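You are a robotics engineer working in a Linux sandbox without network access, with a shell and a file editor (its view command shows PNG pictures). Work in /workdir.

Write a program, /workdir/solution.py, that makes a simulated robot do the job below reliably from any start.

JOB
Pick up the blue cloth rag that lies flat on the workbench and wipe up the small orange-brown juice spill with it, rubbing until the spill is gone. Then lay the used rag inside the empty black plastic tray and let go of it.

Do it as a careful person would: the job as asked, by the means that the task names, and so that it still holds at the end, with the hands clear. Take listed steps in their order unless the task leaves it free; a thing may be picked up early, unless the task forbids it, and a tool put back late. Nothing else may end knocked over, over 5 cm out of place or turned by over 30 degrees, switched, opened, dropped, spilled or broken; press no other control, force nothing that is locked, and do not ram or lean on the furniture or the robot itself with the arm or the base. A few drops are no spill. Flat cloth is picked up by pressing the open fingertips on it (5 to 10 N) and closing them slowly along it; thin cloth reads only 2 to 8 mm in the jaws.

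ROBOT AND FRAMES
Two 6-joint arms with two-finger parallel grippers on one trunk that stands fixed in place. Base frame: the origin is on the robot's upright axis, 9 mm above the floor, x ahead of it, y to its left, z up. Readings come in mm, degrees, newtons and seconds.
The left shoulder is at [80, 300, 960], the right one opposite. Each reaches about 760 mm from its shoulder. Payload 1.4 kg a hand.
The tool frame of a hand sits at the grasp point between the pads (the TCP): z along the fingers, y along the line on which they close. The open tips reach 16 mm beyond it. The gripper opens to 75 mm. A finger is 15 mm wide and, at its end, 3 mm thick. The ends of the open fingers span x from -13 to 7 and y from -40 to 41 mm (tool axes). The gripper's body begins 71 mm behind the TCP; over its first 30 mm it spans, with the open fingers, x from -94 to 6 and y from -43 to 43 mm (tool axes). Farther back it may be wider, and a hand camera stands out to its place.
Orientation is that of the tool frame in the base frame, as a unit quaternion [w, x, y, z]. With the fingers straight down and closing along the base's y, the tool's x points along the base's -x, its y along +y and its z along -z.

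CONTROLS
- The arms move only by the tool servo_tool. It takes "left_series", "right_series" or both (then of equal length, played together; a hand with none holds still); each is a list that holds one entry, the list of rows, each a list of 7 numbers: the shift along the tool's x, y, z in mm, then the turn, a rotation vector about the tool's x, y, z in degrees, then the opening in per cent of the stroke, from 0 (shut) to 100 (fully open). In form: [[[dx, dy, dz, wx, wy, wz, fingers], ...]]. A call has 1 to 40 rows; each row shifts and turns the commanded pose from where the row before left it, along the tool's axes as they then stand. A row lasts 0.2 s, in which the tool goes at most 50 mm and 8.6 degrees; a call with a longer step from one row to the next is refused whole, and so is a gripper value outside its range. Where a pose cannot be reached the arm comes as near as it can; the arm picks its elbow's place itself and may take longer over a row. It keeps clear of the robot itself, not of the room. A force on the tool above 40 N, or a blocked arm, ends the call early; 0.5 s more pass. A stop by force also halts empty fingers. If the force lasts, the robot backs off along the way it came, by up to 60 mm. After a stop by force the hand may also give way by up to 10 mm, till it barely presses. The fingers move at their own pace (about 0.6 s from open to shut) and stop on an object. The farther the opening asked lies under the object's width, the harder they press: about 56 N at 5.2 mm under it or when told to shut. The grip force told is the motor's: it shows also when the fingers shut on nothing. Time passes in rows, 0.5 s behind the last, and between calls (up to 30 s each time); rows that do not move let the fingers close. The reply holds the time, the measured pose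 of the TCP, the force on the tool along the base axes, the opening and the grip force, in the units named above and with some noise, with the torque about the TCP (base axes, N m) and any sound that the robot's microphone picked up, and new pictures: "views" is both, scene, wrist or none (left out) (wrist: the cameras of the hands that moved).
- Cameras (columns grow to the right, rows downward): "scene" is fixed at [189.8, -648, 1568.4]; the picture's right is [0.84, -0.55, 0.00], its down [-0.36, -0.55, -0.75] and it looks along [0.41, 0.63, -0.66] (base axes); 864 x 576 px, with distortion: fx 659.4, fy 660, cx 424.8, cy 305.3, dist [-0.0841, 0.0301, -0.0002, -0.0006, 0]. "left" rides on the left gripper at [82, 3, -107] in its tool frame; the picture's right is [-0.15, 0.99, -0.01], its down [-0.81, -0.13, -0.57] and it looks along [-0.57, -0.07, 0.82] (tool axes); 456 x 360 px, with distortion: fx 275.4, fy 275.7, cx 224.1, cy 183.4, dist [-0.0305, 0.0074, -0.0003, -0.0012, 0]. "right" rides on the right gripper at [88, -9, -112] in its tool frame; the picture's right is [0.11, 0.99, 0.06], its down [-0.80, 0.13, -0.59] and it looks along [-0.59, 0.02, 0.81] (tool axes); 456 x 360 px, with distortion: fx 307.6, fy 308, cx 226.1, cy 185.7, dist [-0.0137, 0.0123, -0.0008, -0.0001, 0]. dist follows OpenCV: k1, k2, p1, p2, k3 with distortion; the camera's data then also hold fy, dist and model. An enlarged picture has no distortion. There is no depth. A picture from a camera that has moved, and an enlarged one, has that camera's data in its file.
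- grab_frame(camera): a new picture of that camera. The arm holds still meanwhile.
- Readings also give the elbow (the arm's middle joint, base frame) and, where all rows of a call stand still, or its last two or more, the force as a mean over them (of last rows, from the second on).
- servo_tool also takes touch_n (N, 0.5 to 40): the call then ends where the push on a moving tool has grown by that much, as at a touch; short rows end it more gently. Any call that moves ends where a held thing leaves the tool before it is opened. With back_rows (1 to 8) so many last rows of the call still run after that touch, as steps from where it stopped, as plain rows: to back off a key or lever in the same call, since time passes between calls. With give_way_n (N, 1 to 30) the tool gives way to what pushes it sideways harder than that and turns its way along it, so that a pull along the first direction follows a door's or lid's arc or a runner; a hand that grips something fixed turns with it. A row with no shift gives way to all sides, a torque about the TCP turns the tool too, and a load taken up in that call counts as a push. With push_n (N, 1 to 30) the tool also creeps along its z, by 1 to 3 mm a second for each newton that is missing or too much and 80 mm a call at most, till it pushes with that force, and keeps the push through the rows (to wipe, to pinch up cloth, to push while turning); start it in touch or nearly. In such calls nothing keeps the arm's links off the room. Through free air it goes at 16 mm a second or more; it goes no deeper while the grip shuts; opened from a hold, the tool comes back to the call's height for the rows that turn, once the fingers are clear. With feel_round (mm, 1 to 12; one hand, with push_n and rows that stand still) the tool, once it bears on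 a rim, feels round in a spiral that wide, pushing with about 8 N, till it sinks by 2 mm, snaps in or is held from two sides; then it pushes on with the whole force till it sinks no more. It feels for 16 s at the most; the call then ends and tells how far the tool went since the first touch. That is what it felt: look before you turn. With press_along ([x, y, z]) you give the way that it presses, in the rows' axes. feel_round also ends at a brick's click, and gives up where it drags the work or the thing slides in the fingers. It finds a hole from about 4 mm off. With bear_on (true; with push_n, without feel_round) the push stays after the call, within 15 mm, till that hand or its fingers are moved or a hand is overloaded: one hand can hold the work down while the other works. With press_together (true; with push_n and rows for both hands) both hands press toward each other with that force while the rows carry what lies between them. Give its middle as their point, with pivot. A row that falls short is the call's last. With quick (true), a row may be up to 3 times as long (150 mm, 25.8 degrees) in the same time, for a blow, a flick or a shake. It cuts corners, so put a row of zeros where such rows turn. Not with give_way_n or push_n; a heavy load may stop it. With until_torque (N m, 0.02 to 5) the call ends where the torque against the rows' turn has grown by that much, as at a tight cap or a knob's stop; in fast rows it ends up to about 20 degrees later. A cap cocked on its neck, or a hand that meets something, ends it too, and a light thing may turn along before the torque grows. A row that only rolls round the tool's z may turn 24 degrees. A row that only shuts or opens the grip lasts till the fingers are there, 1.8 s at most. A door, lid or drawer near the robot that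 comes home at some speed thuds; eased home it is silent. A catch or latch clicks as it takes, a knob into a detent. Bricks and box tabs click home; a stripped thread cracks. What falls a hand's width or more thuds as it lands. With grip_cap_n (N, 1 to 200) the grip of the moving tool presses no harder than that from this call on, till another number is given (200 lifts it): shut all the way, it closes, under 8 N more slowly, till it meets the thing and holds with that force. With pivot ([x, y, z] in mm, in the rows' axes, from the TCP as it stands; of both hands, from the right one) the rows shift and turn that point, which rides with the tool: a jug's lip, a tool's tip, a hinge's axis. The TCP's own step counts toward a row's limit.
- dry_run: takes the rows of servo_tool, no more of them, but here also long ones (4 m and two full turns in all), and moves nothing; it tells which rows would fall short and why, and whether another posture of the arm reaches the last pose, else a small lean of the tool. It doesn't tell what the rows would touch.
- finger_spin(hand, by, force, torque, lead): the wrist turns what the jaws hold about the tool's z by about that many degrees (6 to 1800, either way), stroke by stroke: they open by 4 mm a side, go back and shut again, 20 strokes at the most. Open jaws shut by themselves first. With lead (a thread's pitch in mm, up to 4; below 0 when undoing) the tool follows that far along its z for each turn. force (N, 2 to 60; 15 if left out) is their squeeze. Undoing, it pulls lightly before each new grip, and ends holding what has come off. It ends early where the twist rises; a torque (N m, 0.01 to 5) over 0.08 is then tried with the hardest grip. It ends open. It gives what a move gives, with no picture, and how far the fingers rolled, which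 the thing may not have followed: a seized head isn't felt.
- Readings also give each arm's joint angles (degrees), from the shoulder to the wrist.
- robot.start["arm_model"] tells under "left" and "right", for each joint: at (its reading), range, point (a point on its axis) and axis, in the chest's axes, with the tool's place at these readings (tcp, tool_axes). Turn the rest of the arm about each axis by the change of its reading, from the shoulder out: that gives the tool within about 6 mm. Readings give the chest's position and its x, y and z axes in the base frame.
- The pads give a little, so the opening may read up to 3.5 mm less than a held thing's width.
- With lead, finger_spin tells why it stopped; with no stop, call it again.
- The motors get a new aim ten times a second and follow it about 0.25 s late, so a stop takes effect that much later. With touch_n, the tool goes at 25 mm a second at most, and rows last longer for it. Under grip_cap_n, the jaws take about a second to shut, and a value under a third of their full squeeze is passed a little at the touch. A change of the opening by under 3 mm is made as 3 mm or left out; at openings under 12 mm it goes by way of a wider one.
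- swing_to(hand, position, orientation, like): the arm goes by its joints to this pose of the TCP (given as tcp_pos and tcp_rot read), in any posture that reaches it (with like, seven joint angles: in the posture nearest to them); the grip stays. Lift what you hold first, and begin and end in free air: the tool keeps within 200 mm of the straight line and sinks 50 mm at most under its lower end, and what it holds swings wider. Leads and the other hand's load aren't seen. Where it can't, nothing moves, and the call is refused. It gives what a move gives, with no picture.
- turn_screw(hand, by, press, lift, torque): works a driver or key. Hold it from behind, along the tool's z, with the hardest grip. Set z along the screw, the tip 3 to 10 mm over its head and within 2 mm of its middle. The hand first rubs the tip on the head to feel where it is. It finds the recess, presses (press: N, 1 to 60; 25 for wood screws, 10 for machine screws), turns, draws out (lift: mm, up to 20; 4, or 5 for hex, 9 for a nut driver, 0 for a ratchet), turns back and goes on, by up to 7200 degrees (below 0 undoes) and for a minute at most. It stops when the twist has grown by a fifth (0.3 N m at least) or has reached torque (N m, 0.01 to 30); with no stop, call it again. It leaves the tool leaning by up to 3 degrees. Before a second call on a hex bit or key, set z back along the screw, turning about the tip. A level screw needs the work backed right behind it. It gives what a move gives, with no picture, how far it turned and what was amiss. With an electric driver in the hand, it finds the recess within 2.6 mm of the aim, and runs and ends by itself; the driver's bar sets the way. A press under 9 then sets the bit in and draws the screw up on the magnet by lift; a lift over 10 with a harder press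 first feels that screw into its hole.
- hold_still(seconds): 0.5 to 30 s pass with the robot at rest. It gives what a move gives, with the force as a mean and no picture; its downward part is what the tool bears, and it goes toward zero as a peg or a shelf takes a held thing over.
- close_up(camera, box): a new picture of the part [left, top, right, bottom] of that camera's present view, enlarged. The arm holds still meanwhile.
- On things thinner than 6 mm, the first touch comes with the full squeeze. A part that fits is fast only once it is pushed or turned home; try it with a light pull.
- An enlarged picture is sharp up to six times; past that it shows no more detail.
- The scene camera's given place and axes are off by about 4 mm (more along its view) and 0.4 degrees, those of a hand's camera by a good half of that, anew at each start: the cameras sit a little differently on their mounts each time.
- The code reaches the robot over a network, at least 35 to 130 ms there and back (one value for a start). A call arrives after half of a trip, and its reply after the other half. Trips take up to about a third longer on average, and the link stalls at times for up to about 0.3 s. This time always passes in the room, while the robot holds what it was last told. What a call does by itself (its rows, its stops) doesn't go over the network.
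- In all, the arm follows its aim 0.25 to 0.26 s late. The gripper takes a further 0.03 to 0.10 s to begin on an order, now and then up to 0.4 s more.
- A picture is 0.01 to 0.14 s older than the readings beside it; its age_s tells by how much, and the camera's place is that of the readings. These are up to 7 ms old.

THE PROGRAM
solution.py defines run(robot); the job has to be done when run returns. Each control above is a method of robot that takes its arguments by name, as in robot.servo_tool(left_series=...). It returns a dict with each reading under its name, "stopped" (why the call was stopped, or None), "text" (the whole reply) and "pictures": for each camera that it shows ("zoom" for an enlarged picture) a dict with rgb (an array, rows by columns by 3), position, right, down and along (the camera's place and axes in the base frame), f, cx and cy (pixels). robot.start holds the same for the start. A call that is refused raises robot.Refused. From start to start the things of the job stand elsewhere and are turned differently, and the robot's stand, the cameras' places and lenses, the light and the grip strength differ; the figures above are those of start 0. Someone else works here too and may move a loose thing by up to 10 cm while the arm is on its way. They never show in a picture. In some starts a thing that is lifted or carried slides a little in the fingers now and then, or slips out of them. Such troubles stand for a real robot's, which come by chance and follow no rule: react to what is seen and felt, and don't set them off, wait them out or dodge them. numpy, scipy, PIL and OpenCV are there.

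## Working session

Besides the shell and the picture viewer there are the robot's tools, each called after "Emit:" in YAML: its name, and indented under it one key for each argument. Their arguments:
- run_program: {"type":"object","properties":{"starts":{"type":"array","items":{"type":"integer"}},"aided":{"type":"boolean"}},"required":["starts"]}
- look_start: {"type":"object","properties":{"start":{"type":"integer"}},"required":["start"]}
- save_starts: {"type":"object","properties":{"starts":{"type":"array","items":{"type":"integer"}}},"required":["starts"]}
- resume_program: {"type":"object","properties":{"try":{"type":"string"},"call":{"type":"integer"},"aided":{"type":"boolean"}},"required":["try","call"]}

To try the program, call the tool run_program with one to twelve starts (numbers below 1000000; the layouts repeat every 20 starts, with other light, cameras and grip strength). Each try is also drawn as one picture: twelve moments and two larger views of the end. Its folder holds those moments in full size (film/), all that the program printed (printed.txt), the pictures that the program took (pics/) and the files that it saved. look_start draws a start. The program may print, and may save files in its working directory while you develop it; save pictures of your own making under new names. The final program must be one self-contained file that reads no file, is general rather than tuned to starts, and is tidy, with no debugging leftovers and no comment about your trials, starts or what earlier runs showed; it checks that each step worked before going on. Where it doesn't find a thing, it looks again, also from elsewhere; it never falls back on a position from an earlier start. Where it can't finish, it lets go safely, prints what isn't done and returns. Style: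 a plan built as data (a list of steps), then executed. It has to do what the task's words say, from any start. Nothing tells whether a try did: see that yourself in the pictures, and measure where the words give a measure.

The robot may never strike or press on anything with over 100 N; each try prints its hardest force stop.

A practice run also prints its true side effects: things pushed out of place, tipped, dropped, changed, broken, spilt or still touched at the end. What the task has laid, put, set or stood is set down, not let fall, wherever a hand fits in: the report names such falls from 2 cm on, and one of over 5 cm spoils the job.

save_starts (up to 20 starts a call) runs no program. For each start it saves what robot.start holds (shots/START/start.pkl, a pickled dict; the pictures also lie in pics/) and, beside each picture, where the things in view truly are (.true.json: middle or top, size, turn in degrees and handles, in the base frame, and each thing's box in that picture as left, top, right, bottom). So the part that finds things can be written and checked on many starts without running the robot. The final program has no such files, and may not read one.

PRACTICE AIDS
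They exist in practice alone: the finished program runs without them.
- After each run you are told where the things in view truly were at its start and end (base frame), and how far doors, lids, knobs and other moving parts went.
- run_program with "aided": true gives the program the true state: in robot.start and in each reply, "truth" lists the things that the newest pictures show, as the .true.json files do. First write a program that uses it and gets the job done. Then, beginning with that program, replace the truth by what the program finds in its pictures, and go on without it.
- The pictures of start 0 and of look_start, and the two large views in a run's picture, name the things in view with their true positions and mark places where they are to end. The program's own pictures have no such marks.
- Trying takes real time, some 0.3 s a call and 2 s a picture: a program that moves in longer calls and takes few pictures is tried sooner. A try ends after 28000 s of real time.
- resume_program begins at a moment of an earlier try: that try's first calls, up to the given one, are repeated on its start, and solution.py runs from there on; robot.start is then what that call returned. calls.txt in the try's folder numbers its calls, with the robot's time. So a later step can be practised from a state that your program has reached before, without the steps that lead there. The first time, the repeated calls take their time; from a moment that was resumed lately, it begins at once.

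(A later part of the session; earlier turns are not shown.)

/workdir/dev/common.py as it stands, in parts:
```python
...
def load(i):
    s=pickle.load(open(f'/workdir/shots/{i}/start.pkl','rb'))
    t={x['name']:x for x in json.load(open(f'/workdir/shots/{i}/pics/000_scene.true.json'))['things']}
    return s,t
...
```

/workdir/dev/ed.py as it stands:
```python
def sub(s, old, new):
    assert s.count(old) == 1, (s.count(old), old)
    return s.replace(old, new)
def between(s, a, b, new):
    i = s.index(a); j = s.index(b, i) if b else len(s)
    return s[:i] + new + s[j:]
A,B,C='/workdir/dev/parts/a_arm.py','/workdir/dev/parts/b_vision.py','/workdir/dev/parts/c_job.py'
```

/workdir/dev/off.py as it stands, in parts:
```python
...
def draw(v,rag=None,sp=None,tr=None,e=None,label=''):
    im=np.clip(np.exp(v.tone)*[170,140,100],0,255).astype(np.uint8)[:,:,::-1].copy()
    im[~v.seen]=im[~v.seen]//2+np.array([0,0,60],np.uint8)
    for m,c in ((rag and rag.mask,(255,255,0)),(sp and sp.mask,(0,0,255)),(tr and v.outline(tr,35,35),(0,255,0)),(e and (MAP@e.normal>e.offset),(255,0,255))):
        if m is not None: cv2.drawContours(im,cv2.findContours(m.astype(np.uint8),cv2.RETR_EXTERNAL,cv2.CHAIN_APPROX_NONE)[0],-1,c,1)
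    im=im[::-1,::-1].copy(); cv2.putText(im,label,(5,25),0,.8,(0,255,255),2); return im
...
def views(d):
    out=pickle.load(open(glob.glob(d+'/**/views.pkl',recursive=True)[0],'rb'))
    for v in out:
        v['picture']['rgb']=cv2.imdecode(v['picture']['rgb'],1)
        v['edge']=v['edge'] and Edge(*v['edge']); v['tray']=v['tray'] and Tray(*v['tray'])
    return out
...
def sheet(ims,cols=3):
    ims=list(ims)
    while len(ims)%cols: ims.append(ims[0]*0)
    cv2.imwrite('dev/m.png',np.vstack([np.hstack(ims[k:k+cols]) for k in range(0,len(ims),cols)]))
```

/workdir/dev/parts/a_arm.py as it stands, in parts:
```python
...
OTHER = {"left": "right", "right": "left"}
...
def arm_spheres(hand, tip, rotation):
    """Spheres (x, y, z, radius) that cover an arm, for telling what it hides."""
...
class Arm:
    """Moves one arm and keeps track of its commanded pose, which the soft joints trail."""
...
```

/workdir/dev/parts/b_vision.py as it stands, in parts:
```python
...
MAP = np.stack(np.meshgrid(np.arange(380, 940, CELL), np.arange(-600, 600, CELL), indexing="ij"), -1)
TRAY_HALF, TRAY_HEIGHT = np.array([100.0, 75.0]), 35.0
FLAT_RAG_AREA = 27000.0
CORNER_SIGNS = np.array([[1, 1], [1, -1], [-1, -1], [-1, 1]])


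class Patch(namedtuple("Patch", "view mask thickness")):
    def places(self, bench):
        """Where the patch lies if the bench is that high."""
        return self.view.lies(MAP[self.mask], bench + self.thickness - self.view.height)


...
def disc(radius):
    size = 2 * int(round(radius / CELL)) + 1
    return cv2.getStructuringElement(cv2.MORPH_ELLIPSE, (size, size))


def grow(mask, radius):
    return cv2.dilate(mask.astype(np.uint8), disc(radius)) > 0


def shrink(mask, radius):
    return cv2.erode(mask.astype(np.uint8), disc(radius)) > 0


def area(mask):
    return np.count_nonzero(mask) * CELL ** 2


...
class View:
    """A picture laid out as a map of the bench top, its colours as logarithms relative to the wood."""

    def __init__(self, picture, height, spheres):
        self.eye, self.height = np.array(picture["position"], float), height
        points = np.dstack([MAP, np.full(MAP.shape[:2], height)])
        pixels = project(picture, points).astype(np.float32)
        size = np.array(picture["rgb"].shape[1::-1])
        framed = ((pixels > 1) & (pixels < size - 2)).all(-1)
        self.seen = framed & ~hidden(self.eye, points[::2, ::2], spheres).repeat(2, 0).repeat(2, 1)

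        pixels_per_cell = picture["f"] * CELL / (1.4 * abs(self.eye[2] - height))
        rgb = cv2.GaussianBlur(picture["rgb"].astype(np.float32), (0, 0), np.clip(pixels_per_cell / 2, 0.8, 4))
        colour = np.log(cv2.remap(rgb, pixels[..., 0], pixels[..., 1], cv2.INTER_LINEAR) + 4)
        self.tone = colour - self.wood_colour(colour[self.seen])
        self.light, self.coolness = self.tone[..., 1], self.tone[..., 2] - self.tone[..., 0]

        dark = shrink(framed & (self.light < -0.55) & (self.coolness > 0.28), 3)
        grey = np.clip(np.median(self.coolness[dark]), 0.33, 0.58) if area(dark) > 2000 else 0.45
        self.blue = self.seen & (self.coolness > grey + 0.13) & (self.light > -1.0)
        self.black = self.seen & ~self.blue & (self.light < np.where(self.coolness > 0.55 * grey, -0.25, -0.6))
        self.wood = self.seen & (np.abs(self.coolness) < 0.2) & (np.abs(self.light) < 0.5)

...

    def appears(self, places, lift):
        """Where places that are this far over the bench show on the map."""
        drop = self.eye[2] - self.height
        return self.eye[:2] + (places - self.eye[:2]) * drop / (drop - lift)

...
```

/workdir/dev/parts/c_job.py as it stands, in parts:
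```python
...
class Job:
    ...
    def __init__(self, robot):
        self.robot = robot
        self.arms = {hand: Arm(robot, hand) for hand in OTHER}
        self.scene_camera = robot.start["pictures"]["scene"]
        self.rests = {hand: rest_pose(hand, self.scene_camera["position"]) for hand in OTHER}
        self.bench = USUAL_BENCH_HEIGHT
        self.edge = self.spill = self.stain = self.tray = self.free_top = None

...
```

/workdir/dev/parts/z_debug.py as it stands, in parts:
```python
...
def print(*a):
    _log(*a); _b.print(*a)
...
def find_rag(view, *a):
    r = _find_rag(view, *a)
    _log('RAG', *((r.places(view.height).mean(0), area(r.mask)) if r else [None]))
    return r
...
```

```bash
cd /workdir; cat dev/parts/a_arm.py; cat dev/parts/z_debug.py
```

```text
"""Wipe a juice spill off the workbench with the blue rag, then lay the rag in the black tray.

Lengths are in mm and angles in degrees, in the base frame. A hand's pose is given by the place
of its fingertips, its lean (outward from straight down) and its roll about the fingers.
"""
import re
from collections import namedtuple

import cv2
import numpy as np
from scipy import ndimage, optimize
from scipy.spatial.transform import Rotation

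UP = np.array([0.0, 0.0, 1.0])
OTHER = {"left": "right", "right": "left"}

# The robot's build.
ARM_BASE = {"left": np.array([60.0, 300.0, 960.0]), "right": np.array([60.0, -300.0, 960.0])}
SHOULDER_OFFSET, UPPER_ARM, FOREARM, WRIST_LINK = 20.0, 264.0, 252.3, 74.0
LONGEST_SPAN = 505.0                        # shoulder to wrist, with the elbow still bent
SHARPEST_WRIST = 96.0                       # bend between forearm and hand
HAND_TO_TIP = np.array([41.0, 0.0, 182.4])  # tool axes
TCP_TO_TIP = np.array([-3.0, 0.0, 16.0])    # tool axes
ROW_TURN, CALL_ROWS = 8.0, 40
EMPTY_GAP = 1.2                             # jaws that read less hold no cloth
SQUEEZE, NO_GRIP_CAP = 45, 200              # N

Pose = namedtuple("Pose", "tip lean roll")


class Setback(Exception):
    """A step did not work out; the plan may try it again."""


def unit(vector):
    return vector / max(np.linalg.norm(vector), 1e-9)


def at(place, height):
    return np.array([place[0], place[1], height], float)


def outward(hand, place):
    """The level direction from an arm's base to a place."""
    return unit(at(place, 0) - at(ARM_BASE[hand], 0))


def stretch(hand, places):
    """The level distance from an arm's base to places."""
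    return np.linalg.norm(places[..., :2] - ARM_BASE[hand][:2], axis=-1)


def nearer_hand(place):
    return min(OTHER, key=lambda hand: stretch(hand, place))


# ---------------------------------------------------------------- arm geometry

def tool_rotation(hand, pose):
    """The tool's orientation when the hand leans in the plane of its arm."""
    dx, dy = (pose.tip - ARM_BASE[hand])[:2]
    aside = HAND_TO_TIP[0] * np.sin(np.radians(pose.roll))
    heading = np.degrees(np.arctan2(dy, dx) - np.arcsin(aside / np.hypot(dx, dy)))
    return Rotation.from_euler("ZYZ", [heading, 180 - pose.lean, pose.roll], degrees=True)


def least_lean(hand, tip, roll):
    """The smallest lean at which the fingertips reach a place; infinite if none does."""
    leans = np.arange(0.0, 90.0, 0.5)
    sin, cos = np.sin(np.radians(leans)), np.cos(np.radians(leans))
    dx, dy, dz = tip - ARM_BASE[hand]
    inward, aside = HAND_TO_TIP[0] * np.cos(np.radians(roll)), HAND_TO_TIP[0] * np.sin(np.radians(roll))
    length = HAND_TO_TIP[2] + WRIST_LINK
    out = np.sqrt(dx * dx + dy * dy - aside * aside) - SHOULDER_OFFSET - length * sin + inward * cos
    up = dz + length * cos + inward * sin
    span = np.hypot(out, up)
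    forearm = np.degrees(np.arctan2(up, out) - np.arccos(np.minimum(span / (UPPER_ARM + FOREARM), 1)))
    reaches = (span <= LONGEST_SPAN) & (90 - leans + forearm <= SHARPEST_WRIST)
    return leans[reaches][0] if reaches.any() else np.inf


def reaching(hand, tip, lean=0.0, roll=0.0):
    """The pose at that place, leaning further only if the reach calls for it."""
    least = least_lean(hand, tip, roll)
    if np.isinf(least):
        raise Setback(f"the {hand} hand cannot reach {np.round(tip)}")
    return Pose(tip, max(lean, least), roll)


def arm_spheres(hand, tip, rotation):
    """Spheres (x, y, z, radius) that cover an arm, for telling what it hides."""
    palm = tip - rotation.apply(HAND_TO_TIP)
    wrist = palm - rotation.apply([0, 0, WRIST_LINK])
    shoulder = ARM_BASE[hand] + SHOULDER_OFFSET * outward(hand, palm)
    along = unit(wrist - shoulder)
    bend = np.arccos(min(np.linalg.norm(wrist - shoulder) / (UPPER_ARM + FOREARM), 1))
    elbow = shoulder + UPPER_ARM * (np.cos(bend) * along + np.sin(bend) * unit(UP - along[2] * along))
    motor = palm + 75 * np.cross(rotation.apply(UP), np.cross(UP, outward(hand, palm)))

    def on_tool(*offset):
        return tip + rotation.apply(offset)

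    links = [(shoulder, elbow, 55, 68), (elbow, wrist, 68, 52), (wrist, on_tool(-41, 0, -120), 52, 42),
             (palm, motor, 45, 52), (on_tool(-41, 0, -135), on_tool(88, 0, -126), 16, 24)]
    for side in (-1, 1):
        links += [(on_tool(-65, 45 * side, -95), on_tool(-15, 45 * side, -95), 36, 36),
                  (on_tool(-25, 35 * side, -70), on_tool(0, 25 * side, -5), 40, 22)]
    return np.vstack([np.linspace([*a, ra], [*b, rb], 9) for a, b, ra, rb in links])


def hidden(eye, points, spheres):
    """Which of the points lie behind one of the spheres, seen from the eye."""
    rays = (points - eye).astype(np.float32)
    rays /= np.linalg.norm(rays, axis=-1, keepdims=True)
    covered = np.zeros(points.shape[:-1], bool)
    for *centre, radius in spheres:
        offset = centre - eye
        distance = np.linalg.norm(offset)
        if distance > 1.5 * radius:
            covered |= rays @ (offset / distance).astype(np.float32) > np.sqrt(1 - (radius / distance) ** 2)
    return covered


class Arm:
    """Moves one arm and keeps track of its commanded pose, which the soft joints trail."""

    def __init__(self, robot, hand):
        self.robot, self.hand, self.reading = robot, hand, robot.start
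        self.opening = 100.0 if self.gap > 25 else 0.0
        self.adopt_reading()

    @property
    def rotation(self):
        return Rotation.from_quat(np.roll(self.reading[self.hand + "_tcp_rot"], -1))

    @property
    def tip(self):
        return self.reading[self.hand + "_tcp_pos"] + self.rotation.apply(TCP_TO_TIP)

    @property
    def gap(self):
        return self.reading[self.hand + "_finger_gap"]

    @property
    def holding(self):
        return self.opening == 0 and self.gap > EMPTY_GAP and self.reading[self.hand + "_finger_force"] > 3

    def adopt_reading(self):
        """Take the measured pose as the commanded one."""
        axes = self.rotation.as_matrix()
        out = outward(self.hand, self.tip - axes @ HAND_TO_TIP)
        aside = np.cross(UP, out)
        lean = np.degrees(np.arctan2(axes[:, 2] @ out, -axes[2, 2]))
        roll = np.degrees(np.arctan2(axes[:, 0] @ aside, axes[:, 1] @ aside))
        self.aim, self.aim_rotation = Pose(self.tip, lean, roll), self.rotation

    def play(self, rows, **options):
        """Run rows; tell whether they all ran. Losing the rag on the way is a setback."""
        rows = np.array(rows, float).tolist()
        while rows:
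            part = rows[:CALL_ROWS]
            held = self.holding and not any(row[6] for row in part)
            self.reading = self.robot.servo_tool(**{self.hand + "_series": [part]}, **options)
            fell_short = re.search(r"out of reach.*?row (\d+)", self.reading["text"])
            rows = rows[int(fell_short.group(1)) if fell_short else CALL_ROWS:]
            self.opening = part[-1][6]
            if self.reading["stopped"]:
                self.adopt_reading()
            if held and not self.holding:
                raise Setback("the rag slipped out of the fingers")
            if self.reading["stopped"]:
                return False
        return True

    def rows_along(self, goals, step):
        """Rows that lead from the commanded pose through the goals, and the pose where they end."""
        rows, pose, rotation = [], self.aim, self.aim_rotation
        for goal in goals:
            start, goal = pose, reaching(self.hand, *goal)
            turn = np.degrees((rotation.inv() * tool_rotation(self.hand, goal)).magnitude())
            count = int(max(np.linalg.norm(goal.tip - start.tip) / step, turn / (ROW_TURN - 1))) + 1
            for share in np.arange(1, count + 1) / count:
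                tcp = pose.tip - rotation.apply(TCP_TO_TIP)
                pose = reaching(self.hand, *(a + share * (b - a) for a, b in zip(start, goal)))
                target = tool_rotation(self.hand, pose)
                shift = pose.tip - target.apply(TCP_TO_TIP) - tcp
                twist = (rotation.inv() * target).as_rotvec(degrees=True)
                parts = int(np.linalg.norm(twist) / ROW_TURN) + 1
                for _ in range(parts):
                    rows.append([*rotation.inv().apply(shift / parts), *(twist / parts), self.opening])
                    rotation = rotation * Rotation.from_rotvec(twist / parts, degrees=True)
        return rows, pose, rotation

    def follow(self, *goals, step=30.0):
        """Lead the commanded pose through the goals, whatever the hand bears on."""
        rows, self.aim, self.aim_rotation = self.rows_along(goals, step)
        if not self.play(rows):
            raise Setback(f"the {self.hand} arm was stopped on its way")

    def travel(self, *goals, step=35.0):
        """Go through the goals to a pose in free air and make sure that the hand got there."""
        for _ in range(3):
            self.follow(*goals, step=step)
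            if np.linalg.norm(self.tip - self.aim.tip) < 18:
                return
            self.adopt_reading()
            goals = goals[-1:]
        raise Setback(f"the {self.hand} hand does not get to its place")

    def swing(self, goal):
        """Travel to a pose on a curve round the arm's base."""
        base = ARM_BASE[self.hand]
        ends = [(stretch(self.hand, pose.tip), np.arctan2(*(pose.tip - base)[1::-1]), pose.tip[2], pose.lean, pose.roll)
                for pose in (self.aim, reaching(self.hand, *goal))]
        stations = np.linspace(*ends, int(abs(ends[1][1] - ends[0][1]) / 0.5) + 2)[1:]
        self.travel(*(Pose(at(base[:2] + radius * np.array([np.cos(heading), np.sin(heading)]), height), lean, roll)
                      for radius, heading, height, lean, roll in stations))

    def set_fingers(self, opening):
        self.play([[0, 0, 0, 0, 0, 0, opening]], grip_cap_n=NO_GRIP_CAP)

    def gather(self):
        """Shut the fingers slowly, then squeeze anew since cloth gives way under the first squeeze.
        The hand creeps by a hair meanwhile, so that the fingers run on without a halt at each row."""
        openings = np.linspace(self.opening, 0, 14)[1:]
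        rows = [[0, 0, 0.1 * (-1) ** index, 0, 0, 0, opening] for index, opening in enumerate(openings)]
        self.play(rows, grip_cap_n=NO_GRIP_CAP)
        self.play(np.zeros((2, 7)), grip_cap_n=SQUEEZE)


import pickle as _pickle, sys as _sys, builtins as _b
np.set_printoptions(suppress=True, precision=1)
_lines = []; _views = []
def _log(*a): _lines.append(' '.join(str(x) for x in a))
def print(*a):
    _log(*a); _b.print(*a)
def _who(n=5):
    f = _sys._getframe(2); out = []
    while f and len(out) < n - 1:
        if f.f_code.co_name not in ('follow', 'run', '_run', 'execute', '<lambda>', '<module>', '_run_code', '_run_module_as_main'): out.append(f.f_code.co_name)
        f = f.f_back
    return '<'.join(out)
class _Spy:
    def __init__(s, robot):
        s._r = robot; s.start = robot.start; s.Refused = robot.Refused; s.n = 0
    def __getattr__(s, name):
        f = getattr(s._r, name)
        def g(**kw):
            out = f(**kw); s.n += 1
            return out
        return g
_play = Arm.play
def _logplay(s, rows, **kw):
    aim = s.aim
    try:
        return _play(s, rows, **kw)
    finally:
        L = s.reading; h = s.hand
        _log(f"#{s.robot.n} t={L['clock']:.0f} {h[0]} {_who(4)} n={len(rows)} aim={aim.tip.round()} {aim.lean:.0f}/{aim.roll:.0f} off={(s.tip-aim.tip).round()} F={np.round(L[h+'_wrist_force'])} gap={s.gap} gf={L[h+'_finger_force']}")
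        extra = [l for l in L['text'].split('\n') if not l.startswith(('left_','right_','clock','chest','left joints','right joints'))]
        if extra: print(f"#{s.robot.n}", _who(3), extra)
Arm.play = _logplay
_view_of = Job.view_of
def _logview(s, picture):
    spheres = np.vstack([arm_spheres(arm.hand, arm.tip, arm.rotation) for arm in s.arms.values()])
    p = dict(picture); p['rgb'] = cv2.imencode('.png', picture['rgb'])[1]
    _views.append(dict(n=s.robot.n, who=_who(), picture=p, bench=s.bench, spheres=spheres, edge=s.edge and tuple(s.edge), tray=s.tray and tuple(s.tray), tips={h: (a.tip, a.rotation.as_matrix()) for h, a in s.arms.items()}))
    _log(f"#{s.robot.n} VIEW {len(_views)-1} {_who()}")
    return _view_of(s, picture)
Job.view_of = _logview
_survey = Job.survey
def _logsurvey(s):
    _survey(s)
    _log('SURVEY spill', s.spill.places(s.bench).mean(0), area(s.spill.mask), 'tray', s.tray.centre, round(s.tray.yaw), 'edge', s.edge.normal, s.edge.offset)
PLAN[0] = PLAN[0]._replace(action=_logsurvey)
_find_rag = find_rag
def find_rag(view, *a):
    r = _find_rag(view, *a)
    _log('RAG', *((r.places(view.height).mean(0), area(r.mask)) if r else [None]))
    return r
_find_remains = find_remains
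def find_remains(view, spill):
    r = _find_remains(view, spill)
    (print if r else _log)('REMAINS', *((r.places(view.height).mean(0), area(r.mask)) if r else [None]))
    return r
_track = Job.track_tray
def _logtrack(s, view, *a):
    old = s.tray
    r = _track(s, view, *a)
    if r: print(f'#{s.robot.n} TRAY', old.centre, round(old.yaw), '->', s.tray.centre, round(s.tray.yaw), _who(3))
    if _sys._getframe(1).f_code.co_name == 'lay_rag_in_tray' and _WRIST: s.look(s.holder.hand)
    return r
Job.track_tray = _logtrack
_WRIST = True
def _finish():
    open('log.txt', 'w').write('\n'.join(_lines) + '\n'); _pickle.dump(_views, open('views.pkl', 'wb'))
```

```bash
cd /workdir; cat dev/parts/c_job.py
```

```text
# ---------------------------------------------------------------- choosing poses

USUAL_BENCH_HEIGHT = 880.0      # serves the first look only; the height is then found by touch
CLEAR_HEIGHT = 105.0            # empty fingers travel this far over the bench
HANG_HEIGHT = 140.0             # fingers that hold the rag travel this far over the bench
PINCH_SPRING, WIPE_SPRING = 40.0, 32.0      # command beyond contact; the arm gives about 0.2 N per mm
PRESSED_CLOTH = 6.0             # fingertips that bear on the rag are this far over the bench
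PINCH_STRETCH = 630.0           # farther out, level fingers would put the hand's camera on the bench
WIPE_STRETCH = 712.0
SIDE_ROLL = {"left": 80.0, "right": -80.0}  # turns the camera out from under a leaning hand
BUNDLE_HALF = np.array([70.0, 40.0])        # the gathered rag, along and across the jaws


def sprung(hand, pose, depth):
    """The command that keeps the soft arm at a pose while it bears down by that depth."""
    return Pose(pose.tip - depth * (UP + 0.4 * outward(hand, pose.tip)), pose.lean - 0.13 * depth, pose.roll)


def spread(hand, pose):
    """The pose in which the open fingers come no lower than the shut ones did."""
    return pose._replace(tip=pose.tip + 30 * abs(tool_rotation(hand, pose).as_matrix()[2, 1]) * UP)


def clearance(hand, pose, gap, bench, tray):
    """How far the gripper's body and camera stay over the bench, and these and the jaws over the tray's rim."""
    body = [(x, side * (43 + gap / 2), -87) for x in (9, -40, -91) for side in (-1, 0, 1)]
    camera = [(x, y, z) for x in (70, 105) for y in (-26, 26) for z in (-106, -138)]
    jaws = [(x * share, side * (gap / 2 + 3 + 25 * share), -80 * share)
            for share in (0, 0.25, 0.5, 0.75) for x in (9, -70) for side in (-1, -0.5, 0, 0.5, 1)]
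    points = pose.tip + tool_rotation(hand, pose).apply(body + camera + jaws)
    heights = points[:, 2] - bench
    over_rim = np.abs(tray.outside(points)) < 18
    return min(heights[:-len(jaws)].min(), (heights[over_rim] - TRAY_HEIGHT).min(initial=np.inf))


def share_hidden(eye, points, hand, pose, holding):
    """The share of the points that an arm in that pose would hide from the eye."""
    spheres = arm_spheres(hand, pose.tip, tool_rotation(hand, pose))
    if holding:
        spheres = np.vstack([spheres, [*(pose.tip - 45 * UP), 85]])
    return hidden(eye, points, spheres).mean()


def pose_round_base(hand, radius, swing, height, lean=0.0):
    """A pose that far from the arm's base, swung outward by that angle from straight ahead."""
    heading = np.radians(swing) * np.sign(ARM_BASE[hand][1])
    return reaching(hand, at(ARM_BASE[hand][:2] + radius * np.array([np.cos(heading), np.sin(heading)]), height), lean)


def rest_pose(hand, eye):
    """A pose off the bench in which the arm hides least of the work from the scene camera."""
    places = MAP[::12, ::12].reshape(-1, 2)
    places = places[(places[:, 0] > 460) & (np.linalg.norm(places, axis=1) < 880) & (np.abs(places[:, 1]) < 480)]
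    points = np.column_stack([places, np.full(len(places), USUAL_BENCH_HEIGHT)])
    choices = [(300, 0), (220, 0), (220, -20), (220, -40), (300, 30), (220, 30), (300, 60), (220, 60), (300, 90)]
    poses = [pose_round_base(hand, *choice, USUAL_BENCH_HEIGHT + CLEAR_HEIGHT) for choice in choices]
    costs = [share_hidden(eye, points, hand, pose, False) + 0.002 * rank for rank, pose in enumerate(poses)]
    return poses[int(np.argmin(costs))]


def pinch_pose(hand, rag, bench, edge, tray):
    """A pose with level fingertips on the rag, as near its middle as reach, edge and tray allow; or None."""
    middle = rag.places(bench).mean(0)
    places = rag._replace(mask=shrink(rag.mask, 12)).places(bench)[::9]
    off_middle = np.linalg.norm(places - middle, axis=1)
    leeway = 70 if tray.outside(middle) < 90 or edge.margin(middle) < 40 else 35
    usable = (stretch(hand, places) <= PINCH_STRETCH) & (off_middle < leeway)
    for place in places[usable][np.argsort(off_middle[usable])]:
        for roll in (0, 30, -30, 60, -60, 90, -90):
            pose = reaching(hand, at(place, bench + 0.7 * rag.thickness), 10, roll)
            fingertips = pose.tip + tool_rotation(hand, pose).apply([[0, 41, 0], [0, -41, 0]])
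            level = np.ptp(fingertips[:, 2]) < rag.thickness
            if level and edge.margin(fingertips).min() > 12 and clearance(hand, pose, 75, bench, tray) > 3:
                return pose
    return None


def laying_pose(hand, bench, tray):
    """The pose in which the held rag comes to lie best inside the tray, with the hand low but clear of the rim."""
    out = outward(hand, tray.centre)
    best, best_cost = None, np.inf
    for roll in np.arange(-90.0, 91.0, 15.0):
        for short in (0, 10, 20, 30, 45, 60):
            place = at(tray.centre, bench) - short * out
            if np.isinf(least_lean(hand, place + (HANG_HEIGHT + 20) * UP - 10 * out, roll)):
                continue
            for height in range(24, 75, 4):
                pose = Pose(place + height * UP, max(least_lean(hand, place + height * UP, roll), 10), roll)
                if np.isinf(pose.lean) or clearance(hand, pose, 12, bench, tray) < 10:
                    continue
                if clearance(hand, spread(hand, pose), 75, bench, tray) < 5:
                    continue
                along = unit(np.cross(tool_rotation(hand, pose).as_matrix()[:, 1], UP))[:2]
                sides = np.array([along, [-along[1], along[0]]]) * BUNDLE_HALF[:, None]
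                overhang = tray.outside(place[:2] + CORNER_SIGNS @ sides).max()
                cost = overhang + 0.7 * height + 0.3 * short + 0.1 * abs(roll) + 0.2 * pose.lean
                if cost < best_cost:
                    best, best_cost = pose, cost
                break
    if best is None:
        raise Setback("the tray is out of reach")
    return best


# ---------------------------------------------------------------- the job

class Job:
    """What is known about the bench, and the moves of which the plan's steps are made."""

    def __init__(self, robot):
        self.robot = robot
        self.arms = {hand: Arm(robot, hand) for hand in OTHER}
        self.scene_camera = robot.start["pictures"]["scene"]
        self.rests = {hand: rest_pose(hand, self.scene_camera["position"]) for hand in OTHER}
        self.bench = USUAL_BENCH_HEIGHT
        self.edge = self.spill = self.stain = self.tray = self.free_top = None

    @property
    def holder(self):
        return next((arm for arm in self.arms.values() if arm.holding), None)

    # -- looking

    def view_of(self, picture):
        spheres = [arm_spheres(arm.hand, arm.tip, arm.rotation) for arm in self.arms.values()]
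        return View(picture, self.bench, np.vstack(spheres))

    def look(self, camera="scene"):
        return self.view_of(self.robot.grab_frame(camera=camera)["pictures"][camera])

    def look_closely(self, place):
        """An enlarged scene view of a place, or the whole view if the place is not well inside it."""
        corners = at(place, self.bench) + 110 * np.array([[1, 1, 0], [1, -1, 0], [-1, 1, 0], [-1, -1, 0]])
        pixels = np.clip(project(self.scene_camera, corners), 0, self.scene_camera["rgb"].shape[1::-1])
        if np.ptp(pixels, axis=0).min() < 40:
            return self.look()
        box = [int(value) for value in (*pixels.min(0), *pixels.max(0))]
        return self.view_of(self.robot.close_up(camera="scene", box=box)["pictures"]["zoom"])

    def hand_views(self):
        """Views of the bench from the cameras of the empty hands, taken one by one."""
        for arm in self.arms.values():
            if not arm.holding:
                for swing in (0, -28):
                    arm.swing(pose_round_base(arm.hand, 470, swing, self.bench + 230, 25))
                    yield self.look(arm.hand)
                self.rest(arm)

    def search(self, name, finder):
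        """Find a thing with the empty hands out of the way; failing that, through their cameras."""
        self.rest_empty_hands()
        found = finder(self.look()) or finder(self.look()) or next(filter(None, map(finder, self.hand_views())), None)
        self.rest_empty_hands()
        if found is None:
            raise Setback(f"the {name} is not to be seen")
        return found

    def track_tray(self, view):
        """Take over the tray's new place if the view shows it elsewhere; tell whether it does."""
        tray, evidence = find_tray(view, self.edge, self.tray), tray_evidence(view, self.edge)
        if tray is None or tray_fit(view, evidence, tray) < tray_fit(view, evidence, self.tray) + 2500:
            return False
        self.tray = tray
        return True

    def locate_rag(self):
        rag = self.search("rag", lambda view: find_rag(view, self.edge))
        self.track_tray(rag.view)
        return rag

    def open_places(self):
        """Places on the bench, and how much room there is round each of them."""
        top = self.free_top & (self.tray.outside(MAP) > 10)
        return MAP[::4, ::4][top[::4, ::4]], depth_inside(top)[::4, ::4][top[::4, ::4]]

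    # -- moving

    def rise(self, arm, height):
        """Lift the hand to that height over the bench, drawing it in a little if it is far out."""
        if arm.aim.tip[2] < self.bench + height - 15:
            inward = np.clip(stretch(arm.hand, arm.tip) - 620, 0, 30) * outward(arm.hand, arm.tip)
            arm.travel(Pose(at(arm.tip - inward, self.bench + height), arm.aim.lean, arm.aim.roll), step=25)

    def rest(self, arm):
        if np.linalg.norm(arm.aim.tip - self.rests[arm.hand].tip) > 5:
            self.rise(arm, CLEAR_HEIGHT)
            arm.swing(self.rests[arm.hand])

    def rest_empty_hands(self):
        for arm in self.arms.values():
            if not arm.holding:
                self.rest(arm)

    def bear_down(self, arm, pose, depth):
        """Lower the hand at a pose until it bears on the bench with the arm sprung by that depth."""
        tip = pose.tip + 10 * UP
        while tip[2] > self.bench - 30:
            arm.follow(sprung(arm.hand, pose._replace(tip=tip), depth), step=10)
            lacking = depth - (arm.tip[2] - arm.aim.tip[2])
            if lacking < 5:
                return
            tip = tip - min(lacking, 20) * UP
        raise Setback("the fingers do not meet the bench")

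    def lower_rag(self, arm, pose):
        """Lower the hanging rag while moving outward, so that it folds into a pad under the fingers."""
        above = at(pose.tip - 35 * outward(arm.hand, pose.tip), self.bench + HANG_HEIGHT)
        self.rise(arm, HANG_HEIGHT)
        arm.travel(pose._replace(tip=above), step=30)
        arm.follow(pose, step=14)

    def let_go(self, arm):
        """Open the fingers wide and draw them out of the rag, then shut them to feel that they are empty."""
        arm.set_fingers(40)
        arm.opening = 100.0
        arm.follow(spread(arm.hand, arm.aim))
        arm.set_fingers(100)
        if arm.gap < 60:
            raise Setback("the fingers do not open")
        back = arm.aim.tip - 30 * arm.aim_rotation.apply(UP) + 15 * UP
        arm.follow(arm.aim._replace(tip=back), arm.aim._replace(tip=at(back, self.bench + HANG_HEIGHT)), step=18)
        arm.set_fingers(0)
        if arm.holding:
            raise Setback("the rag clings to the fingers")
        arm.opening = 100.0

    # -- handling the rag

    def pinch(self, arm, rag, pose):
        """Press the open fingertips on the rag, close them along it and lift it."""
        arm.opening = 100.0
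        arm.swing(pose._replace(tip=at(pose.tip, self.bench + CLEAR_HEIGHT - 15)))
        arm.follow(pose._replace(tip=pose.tip + 30 * UP), step=20)
        view = self.look()
        if has_moved(rag, view, self.edge):
            raise Setback("the rag has been moved")
        if self.track_tray(view) and clearance(arm.hand, pose, 75, self.bench, self.tray) < 0:
            raise Setback("the tray has been moved into the hand's way")
        self.bear_down(arm, pose, PINCH_SPRING)
        if has_moved(rag, self.look(), self.edge):
            raise Setback("the rag has been moved")
        self.bench = arm.tip[2] - PRESSED_CLOTH
        arm.gather()
        if not arm.holding:
            raise Setback("the fingers shut on nothing")
        self.rise(arm, HANG_HEIGHT)

    def set_down(self, arm, taker):
        """Lay the rag on a free part of the bench where that hand can pinch it."""
        self.track_tray(self.look())
        places, room = self.open_places()
        costs = (4 * np.maximum(70 - room, 0) + 3 * np.maximum(stretch(taker, places) - (PINCH_STRETCH - 20), 0)
                 + 2 * np.maximum(stretch(arm.hand, places) - (WIPE_STRETCH - 30), 0)
                 + 0.3 * stretch(taker, places) + 0.2 * stretch(arm.hand, places))
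        place = at(places[costs.argmin()], self.bench + 16)
        self.lower_rag(arm, reaching(arm.hand, place + 8 * outward(arm.hand, place), 30, SIDE_ROLL[arm.hand]))
        self.let_go(arm)

    def draw_nearer(self, rag):
        """Slide a rag that lies too far out for a pinch toward the robot, under the shut fingers."""
        middle = rag.places(self.bench).mean(0)
        arm = self.arms[nearer_hand(middle)]
        out = outward(arm.hand, middle)
        beyond = stretch(arm.hand, middle) - PINCH_STRETCH
        way = min(beyond + 30, self.edge.margin(middle) - 55)
        pose = reaching(arm.hand, at(middle, self.bench + 8) - 20 * out, 30, SIDE_ROLL[arm.hand])
        end = pose._replace(tip=pose.tip - (way + 15) * out)
        if way < 15 or min(clearance(arm.hand, each, 0, self.bench, self.tray) for each in (pose, end)) < 0:
            raise Setback("the rag lies where no hand can take it")
        arm.opening = 4.0
        arm.swing(pose._replace(tip=at(pose.tip, self.bench + CLEAR_HEIGHT)))
        arm.follow(pose._replace(tip=pose.tip + 30 * UP), step=20)
        self.bear_down(arm, pose, WIPE_SPRING)
        arm.follow(sprung(arm.hand, end, WIPE_SPRING), step=10)

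    def take_rag(self, hand):
        """Get the rag into that hand: off the bench, or from the other hand by way of the bench."""
        for _ in range(4):
            if self.arms[hand].holding:
                return
            if self.holder:
                self.set_down(self.holder, hand)
            rag = self.locate_rag()
            for taker in (hand, OTHER[hand]):
                pose = pinch_pose(taker, rag, self.bench, self.edge, self.tray)
                if pose:
                    self.pinch(self.arms[taker], rag, pose)
                    break
            else:
                self.draw_nearer(rag)
        if not self.arms[hand].holding:
            raise Setback(f"the rag does not get into the {hand} hand")

    # -- wiping

    def rub(self, arm, places):
        """Set the rag down in front of the places and rub it to and fro across them, lane by lane."""
        middle = at(places.mean(0), self.bench + 10)
        out = outward(arm.hand, middle)
        aside = np.cross(UP, out)
        lengths, widths = (places - middle[:2]) @ out[:2], (places - middle[:2]) @ aside[:2]
        near = min(lengths.min(), -20) - 25
        far = min(max(lengths.max(), 20) + 15, WIPE_STRETCH - stretch(arm.hand, middle))
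        lanes = np.linspace(min(widths.min(), -12), max(widths.max(), 12), int(np.ptp(widths) / 22) + 2)
        lean, roll = reaching(arm.hand, middle + min(far, 10) * out, 30, SIDE_ROLL[arm.hand])[1:]

        landing = Pose(middle + near * out, lean, roll)
        self.lower_rag(arm, landing)
        self.bear_down(arm, landing, WIPE_SPRING)
        middle[2] = arm.aim.tip[2] + WIPE_SPRING
        tips = [middle + length * out + lane * aside for lane in (*lanes, *lanes[::-1]) for length in (far, near)]
        arm.follow(*(sprung(arm.hand, reaching(arm.hand, tip, lean, roll), WIPE_SPRING) for tip in tips), step=20)
        self.rise(arm, HANG_HEIGHT)

    def uncover_spill(self, arm):
        """Carry the rag over a free part of the bench from where the arm leaves the spill in sight."""
        spill = self.spill.places(self.bench)
        middle = spill.mean(0)
        points = np.array([at(middle + 1.5 * (place - middle), self.bench) for place in spill[::12]])
        places, room = self.open_places()
        best, best_cost = arm.aim, np.inf
        for place in places[(room > 45) & (stretch(arm.hand, places) < WIPE_STRETCH)][::3]:
            pose = reaching(arm.hand, at(place, self.bench + HANG_HEIGHT), 35, arm.aim.roll)
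            distance = np.linalg.norm(place - middle)
            cost = 2000 * share_hidden(self.scene_camera["position"], points, arm.hand, pose, True) + abs(distance - 170)
            if cost < best_cost:
                best, best_cost = pose, cost
        arm.travel(best, step=30)

    def inspect_spill(self):
        """Look at where the spill was and note what is left of it."""
        places = self.spill.places(self.bench)

        def showing(view):
            return view if view.seen[hull_mask(places)].mean() > 0.9 else None

        view = showing(self.look_closely(places.mean(0))) or self.search("wiped place", showing)
        self.stain = find_remains(view, self.spill)

    # -- the steps of the plan

    def survey(self):
        rag = self.search("rag", find_rag)
        middle = rag.places(self.bench).mean(0)
        self.edge = find_edge(rag.view, middle) or self.search("bench's edge", lambda view: find_edge(view, middle))
        self.spill = find_spill(rag.view, self.edge) or self.search("spill", lambda view: find_spill(view, self.edge))
        self.tray = find_tray(rag.view, self.edge) or self.search("tray", lambda view: find_tray(view, self.edge))
        self.stain = self.spill
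        top = grow(rag.mask | self.spill.mask, 8) | rag.view.outline(self.tray, 0, TRAY_HEIGHT, 15)
        for view in (rag.view, self.spill.view):
            top |= view.wood & (view.light - view.coolness > -0.35)
        self.free_top = shrink(grow(top, 4), 4) & (self.edge.margin(MAP) > 0)

    def pick_up_rag(self):
        if self.stain:
            middle = self.stain.places(self.bench).mean(0)
            hand = self.holder.hand if self.holder else nearer_hand(self.locate_rag().places(self.bench).mean(0))
            self.take_rag(hand if stretch(hand, middle) < WIPE_STRETCH else nearer_hand(middle))

    def wipe_up_spill(self):
        for _ in range(3):
            if self.stain:
                arm = self.holder
                self.rub(arm, self.stain.places(self.bench))
                self.uncover_spill(arm)
                self.inspect_spill()
        if self.stain:
            raise Setback("some of the spill is still there")

    def pass_rag_to_tray_side(self):
        self.take_rag(nearer_hand(self.tray.centre))

    def lay_rag_in_tray(self):
        arm = self.holder
        self.rise(arm, HANG_HEIGHT)
        for _ in range(3):
            pose = laying_pose(arm.hand, self.bench, self.tray)
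            above = at(pose.tip - 10 * outward(arm.hand, pose.tip), self.bench + HANG_HEIGHT + 20)
            arm.travel(pose._replace(tip=above), step=30)
            if not self.track_tray(self.look()):
                break
        else:
            raise Setback("the tray does not stay in its place")
        arm.follow(pose, step=14)
        self.let_go(arm)

    def check_result(self):
        rag = self.locate_rag()
        inside = rag.view.outline(self.tray, TRAY_HEIGHT, TRAY_HEIGHT + 15, 4)
        if area(rag.mask & ~inside) > 0.07 * area(rag.mask):
            raise Setback("the rag is not inside the tray")
        self.inspect_spill()
        if self.stain:
            raise Setback("some of the spill is still there")

    def stop_safely(self):
        """Put a held rag down and take the hands away, as far as that can be done."""
        try:
            if self.holder:
                self.set_down(self.holder, self.holder.hand)
            self.rest_empty_hands()
        except (Setback, self.robot.Refused) as trouble:
            print(f"Could not clear the hands: {trouble}")


Step = namedtuple("Step", "goal action back")   # back: how many steps to go back after a setback

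PLAN = [
    Step("find the rag, the spill and the tray", Job.survey, 0),
    Step("pick up the rag", Job.pick_up_rag, 0),
    Step("wipe up the spill", Job.wipe_up_spill, 1),
    Step("get the rag into the hand on the tray's side", Job.pass_rag_to_tray_side, 0),
    Step("lay the rag in the tray and let go", Job.lay_rag_in_tray, 1),
    Step("end with the spill gone, the rag in the tray and the hands clear", Job.check_result, 4),
]
MOST_SETBACKS = 10


def run(robot):
    job, index, setbacks = Job(robot), 0, 0
    while index < len(PLAN):
        step = PLAN[index]
        try:
            step.action(job)
            index += 1
        except (Setback, robot.Refused) as trouble:
            print(f"Setback while trying to {step.goal}: {trouble}")
            setbacks += 1
            if setbacks > MOST_SETBACKS:
                job.stop_safely()
                print("Not done: " + "; ".join(left.goal for left in PLAN[index:]))
                return
            index -= step.back
    print("Done: the spill is wiped up and the rag lies in the tray.")
```

```bash
cd /workdir; cat > /tmp/e1.py <<'EOF'
exec(open('dev/ed.py').read())
s=open(B).read()
s=sub(s,"def __init__(self, picture, height, spheres):","def __init__(self, picture, height, spheres, rag_coolness=None):")
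s=between(s,"        dark = shrink(framed","        self.wood = ",'''        self.rag_coolness = rag_coolness or self.bluest()
        blueness = self.coolness / self.rag_coolness        # 0 for wood, about 0.6 for grey, 1 for the rag
        self.blue = self.seen & (blueness > 0.8) & (self.light > -1.0)
        self.black = self.seen & ~self.blue & (self.light < np.where(blueness > 0.33, -0.25, -0.6))
''')
s=sub(s,'''    def appears(self, places, lift):''','''    def bluest(self):
        """The coolness of the bluest patch that is broad and bright, but no less than blue cloth has."""
        coolness = np.where(self.seen & (self.light > -0.6), self.coolness, 0).astype(np.float32)
        throughout = cv2.erode(cv2.medianBlur(coolness, 5), disc(30))
        return max(np.median(coolness[grow(throughout == throughout.max(), 30)]), LEAST_RAG_COOLNESS)

    def appears(self, places, lift):''')
s=sub(s,"FLAT_RAG_AREA = 27000.0\n","FLAT_RAG_AREA = 27000.0\nLEAST_RAG_COOLNESS = 0.6\n")
open(B,'w').write(s)
EOF
python3 /tmp/e1.py
cat > /tmp/t1.py <<'EOF'
exec(open('dev/off.py').read())
import common
from multiprocessing import Pool
def start_view(i):
    s,t=common.load(i)
    class R: start=s
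    arms={h:Arm(R,h) for h in OTHER}
    sph=np.vstack([arm_spheres(a.hand,a.tip,a.rotation) for a in arms.values()])
    return View(s['pictures']['scene'],880,sph),t
def f(i):
    v,t=start_view(i)
    if 'shop rag' not in t: return i,'no truth'
    c=np.array(t['shop rag']['centre'])
    m=(np.linalg.norm(MAP-c[:2],axis=-1)<50)&v.seen
    rag=find_rag(v)
    return i,round(float(v.rag_coolness),2),round(float(np.median(v.coolness[m])),2) if m.any() else None, rag and (rag.places(880).mean(0)-c[:2]).round(), rag and area(rag.mask)
with Pool(8) as p:
    for r in p.map(f,range(160)):
        if len(r)==2 or r[2] is None or abs(r[1]-r[2])>0.03 or r[3] is None or np.linalg.norm(r[3])>25 or not 22000<r[4]<33000: print(r)
EOF
nproc; time python3 /tmp/t1.py; ls runs | tail -40
```

```text
2
(6, 0.79, 0.79, array([ 0., 57.]), np.float64(10956.0))
(8, 0.96, 0.96, array([ -5., -51.]), np.float64(14140.0))
(12, 0.74, 0.74, array([-0., 30.]), np.float64(25852.0))
(14, 0.81, 0.8, array([-8., 24.]), np.float64(29192.0))
(26, 0.77, 0.77, array([ 4., 56.]), np.float64(11156.0))
(39, 0.69, 0.69, array([ 2., 16.]), np.float64(18172.0))
(42, 0.78, 0.78, array([ 14., -31.]), np.float64(19588.0))
(49, 0.79, 0.79, array([ -0., -27.]), np.float64(19320.0))
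(52, 0.64, 0.63, array([16., 39.]), np.float64(30416.0))
(80, 0.76, 0.76, array([-0., -2.]), np.float64(21612.0))
(81, 0.74, 0.73, array([-15., -32.]), np.float64(25024.0))
(82, 0.79, 0.79, array([ 15., -35.]), np.float64(16796.0))
(89, 0.74, 0.73, array([ 13., -18.]), np.float64(16556.0))
(90, 0.78, 0.77, array([ 2., 59.]), np.float64(9672.0))
(102, 0.78, 0.77, array([ 13., -21.]), np.float64(21284.0))
(105, 0.76, 0.76, array([ -4., -34.]), np.float64(17828.0))
(109, 0.71, 0.7, array([  3., -36.]), np.float64(11996.0))
(115, 0.72, 0.72, array([17., 21.]), np.float64(28824.0))
(134, 0.72, 0.73, array([ 5., 27.]), np.float64(28244.0))
(137, 0.8, 0.8, array([10., -5.]), np.float64(19748.0))
(146, 0.74, 0.74, array([ 3., 54.]), np.float64(12008.0))
(151, 0.72, 0.72, array([-1., 49.]), np.float64(11292.0))
(152, 0.71, 0.71, array([ 6., 25.]), np.float64(27588.0))
002_start13
003_start13
004_start13
008_start13
009_start13
010_start13
011_start13
012_start13
013_start1
013_start16
013_start2
013_start6
014_start0
014_start11
014_start18
014_start19
014_start26
014_start3
014_start38
014_start39
014_start4
014_start52
014_start56
014_start9
015_start19
016_start10
016_start14
016_start15
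016_start19
016_start21
016_start31
016_start38
016_start5
016_start52
016_start7
016_start8
016_start9
real	0m4.551s
user	0m7.643s
sys	0m1.141s
```

```bash
cd /workdir; cat >> dev/off.py <<'EOF'
def mk(v,c=None): return View(v['picture'],v['bench'],v['spheres'],c)
import common
def start_view(i):
    s,t=common.load(i)
    class R: start=s
    arms={h:Arm(R,h) for h in OTHER}
    sph=np.vstack([arm_spheres(a.hand,a.tip,a.rotation) for a in arms.values()])
    return View(s['pictures']['scene'],880,sph),t
EOF
cat > /tmp/t2.py <<'EOF'
exec(open('dev/off.py').read())
ims=[]
for d in sorted(glob.glob('runs/016_*')):
    vs=views(d); c=mk(vs[0]).rag_coolness
    print(d,round(float(c),2),[(k,v['who'].split('<')[1][:8]) for k,v in enumerate(vs)][:16])
    last=[v for v in vs if 'locate_rag' in v['who'] or 'search' in v['who']]
    v=last[-1]; w=mk(v,c)
    rag=find_rag(w,v['edge'])
    im=draw(w,rag,None,v['tray'],v['edge'],d[-7:])
    cv2.drawContours(im,cv2.findContours(w.blue[::-1,::-1].astype(np.uint8),cv2.RETR_LIST,cv2.CHAIN_APPROX_NONE)[0],-1,(0,0,255),1)
    ims.append(im[:,230:])
sheet(ims,4)
EOF
python3 /tmp/t2.py
```

```text
runs/016_start10 0.74 [(0, 'search'), (1, 'search'), (2, 'search'), (3, 'pinch'), (4, 'pinch'), (5, 'inspect_'), (6, 'set_down'), (7, 'search'), (8, 'pinch'), (9, 'pinch'), (10, 'lay_rag_'), (11, '_logtrac'), (12, 'search'), (13, 'inspect_')]
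runs/016_start14 0.81 [(0, 'search'), (1, 'search'), (2, 'search'), (3, 'pinch'), (4, 'pinch'), (5, 'inspect_'), (6, 'set_down'), (7, 'search'), (8, 'pinch'), (9, 'pinch'), (10, 'lay_rag_'), (11, '_logtrac'), (12, 'search'), (13, 'inspect_')]
runs/016_start15 0.85 [(0, 'search'), (1, 'search'), (2, 'search'), (3, 'hand_vie'), (4, 'hand_vie'), (5, 'search'), (6, 'search'), (7, 'pinch'), (8, 'pinch'), (9, 'inspect_'), (10, 'set_down'), (11, 'search'), (12, 'pinch'), (13, 'pinch'), (14, 'search'), (15, 'pinch')]
runs/016_start19 0.7 [(0, 'search'), (1, 'search'), (2, 'search'), (3, 'pinch'), (4, 'pinch'), (5, 'inspect_'), (6, 'set_down'), (7, 'search'), (8, 'pinch'), (9, 'pinch'), (10, 'lay_rag_'), (11, '_logtrac'), (12, 'search'), (13, 'inspect_')]
runs/016_start21 0.8 [(0, 'search'), (1, 'search'), (2, 'search'), (3, 'pinch'), (4, 'pinch'), (5, 'inspect_'), (6, 'set_down'), (7, 'search'), (8, 'pinch'), (9, 'pinch'), (10, 'lay_rag_'), (11, '_logtrac'), (12, 'search'), (13, 'inspect_')]
runs/016_start31 0.83 [(0, 'search'), (1, 'search'), (2, 'search'), (3, 'pinch'), (4, 'pinch'), (5, 'inspect_'), (6, 'set_down'), (7, 'search'), (8, 'pinch'), (9, 'pinch'), (10, 'lay_rag_'), (11, '_logtrac'), (12, 'search'), (13, 'inspect_')]
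runs/016_start38 0.95 [(0, 'search'), (1, 'search'), (2, 'search'), (3, 'pinch'), (4, 'pinch'), (5, 'inspect_'), (6, 'set_down'), (7, 'search'), (8, 'pinch'), (9, 'pinch'), (10, 'lay_rag_'), (11, '_logtrac'), (12, 'search'), (13, 'inspect_')]
runs/016_start5 0.8 [(0, 'search'), (1, 'search'), (2, 'search'), (3, 'pinch'), (4, 'pinch'), (5, 'inspect_'), (6, 'set_down'), (7, 'search'), (8, 'pinch'), (9, 'pinch'), (10, 'lay_rag_'), (11, '_logtrac'), (12, 'search'), (13, 'inspect_')]
runs/016_start52 0.63 [(0, 'search'), (1, 'search'), (2, 'search'), (3, 'pinch'), (4, 'pinch'), (5, 'inspect_'), (6, 'set_down'), (7, 'search'), (8, 'pinch'), (9, 'pinch'), (10, 'lay_rag_'), (11, '_logtrac'), (12, 'lay_rag_'), (13, '_logtrac'), (14, 'search'), (15, 'inspect_')]
runs/016_start7 0.76 [(0, 'search'), (1, 'search'), (2, 'search'), (3, 'pinch'), (4, 'pinch'), (5, 'inspect_'), (6, 'lay_rag_'), (7, '_logtrac'), (8, 'lay_rag_'), (9, '_logtrac'), (10, 'search'), (11, 'search'), (12, 'hand_vie'), (13, 'hand_vie'), (14, 'hand_vie'), (15, 'hand_vie')]
runs/016_start8 0.97 [(0, 'search'), (1, 'search'), (2, 'search'), (3, 'pinch'), (4, 'pinch'), (5, 'inspect_'), (6, 'set_down'), (7, 'search'), (8, 'pinch'), (9, 'pinch'), (10, 'lay_rag_'), (11, '_logtrac'), (12, 'search'), (13, 'inspect_')]
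runs/016_start9 0.96 [(0, 'search'), (1, 'search'), (2, 'search'), (3, 'pinch'), (4, 'pinch'), (5, 'inspect_'), (6, 'set_down'), (7, 'search'), (8, 'pinch'), (9, 'pinch'), (10, 'lay_rag_'), (11, '_logtrac'), (12, 'search'), (13, 'inspect_')]
```

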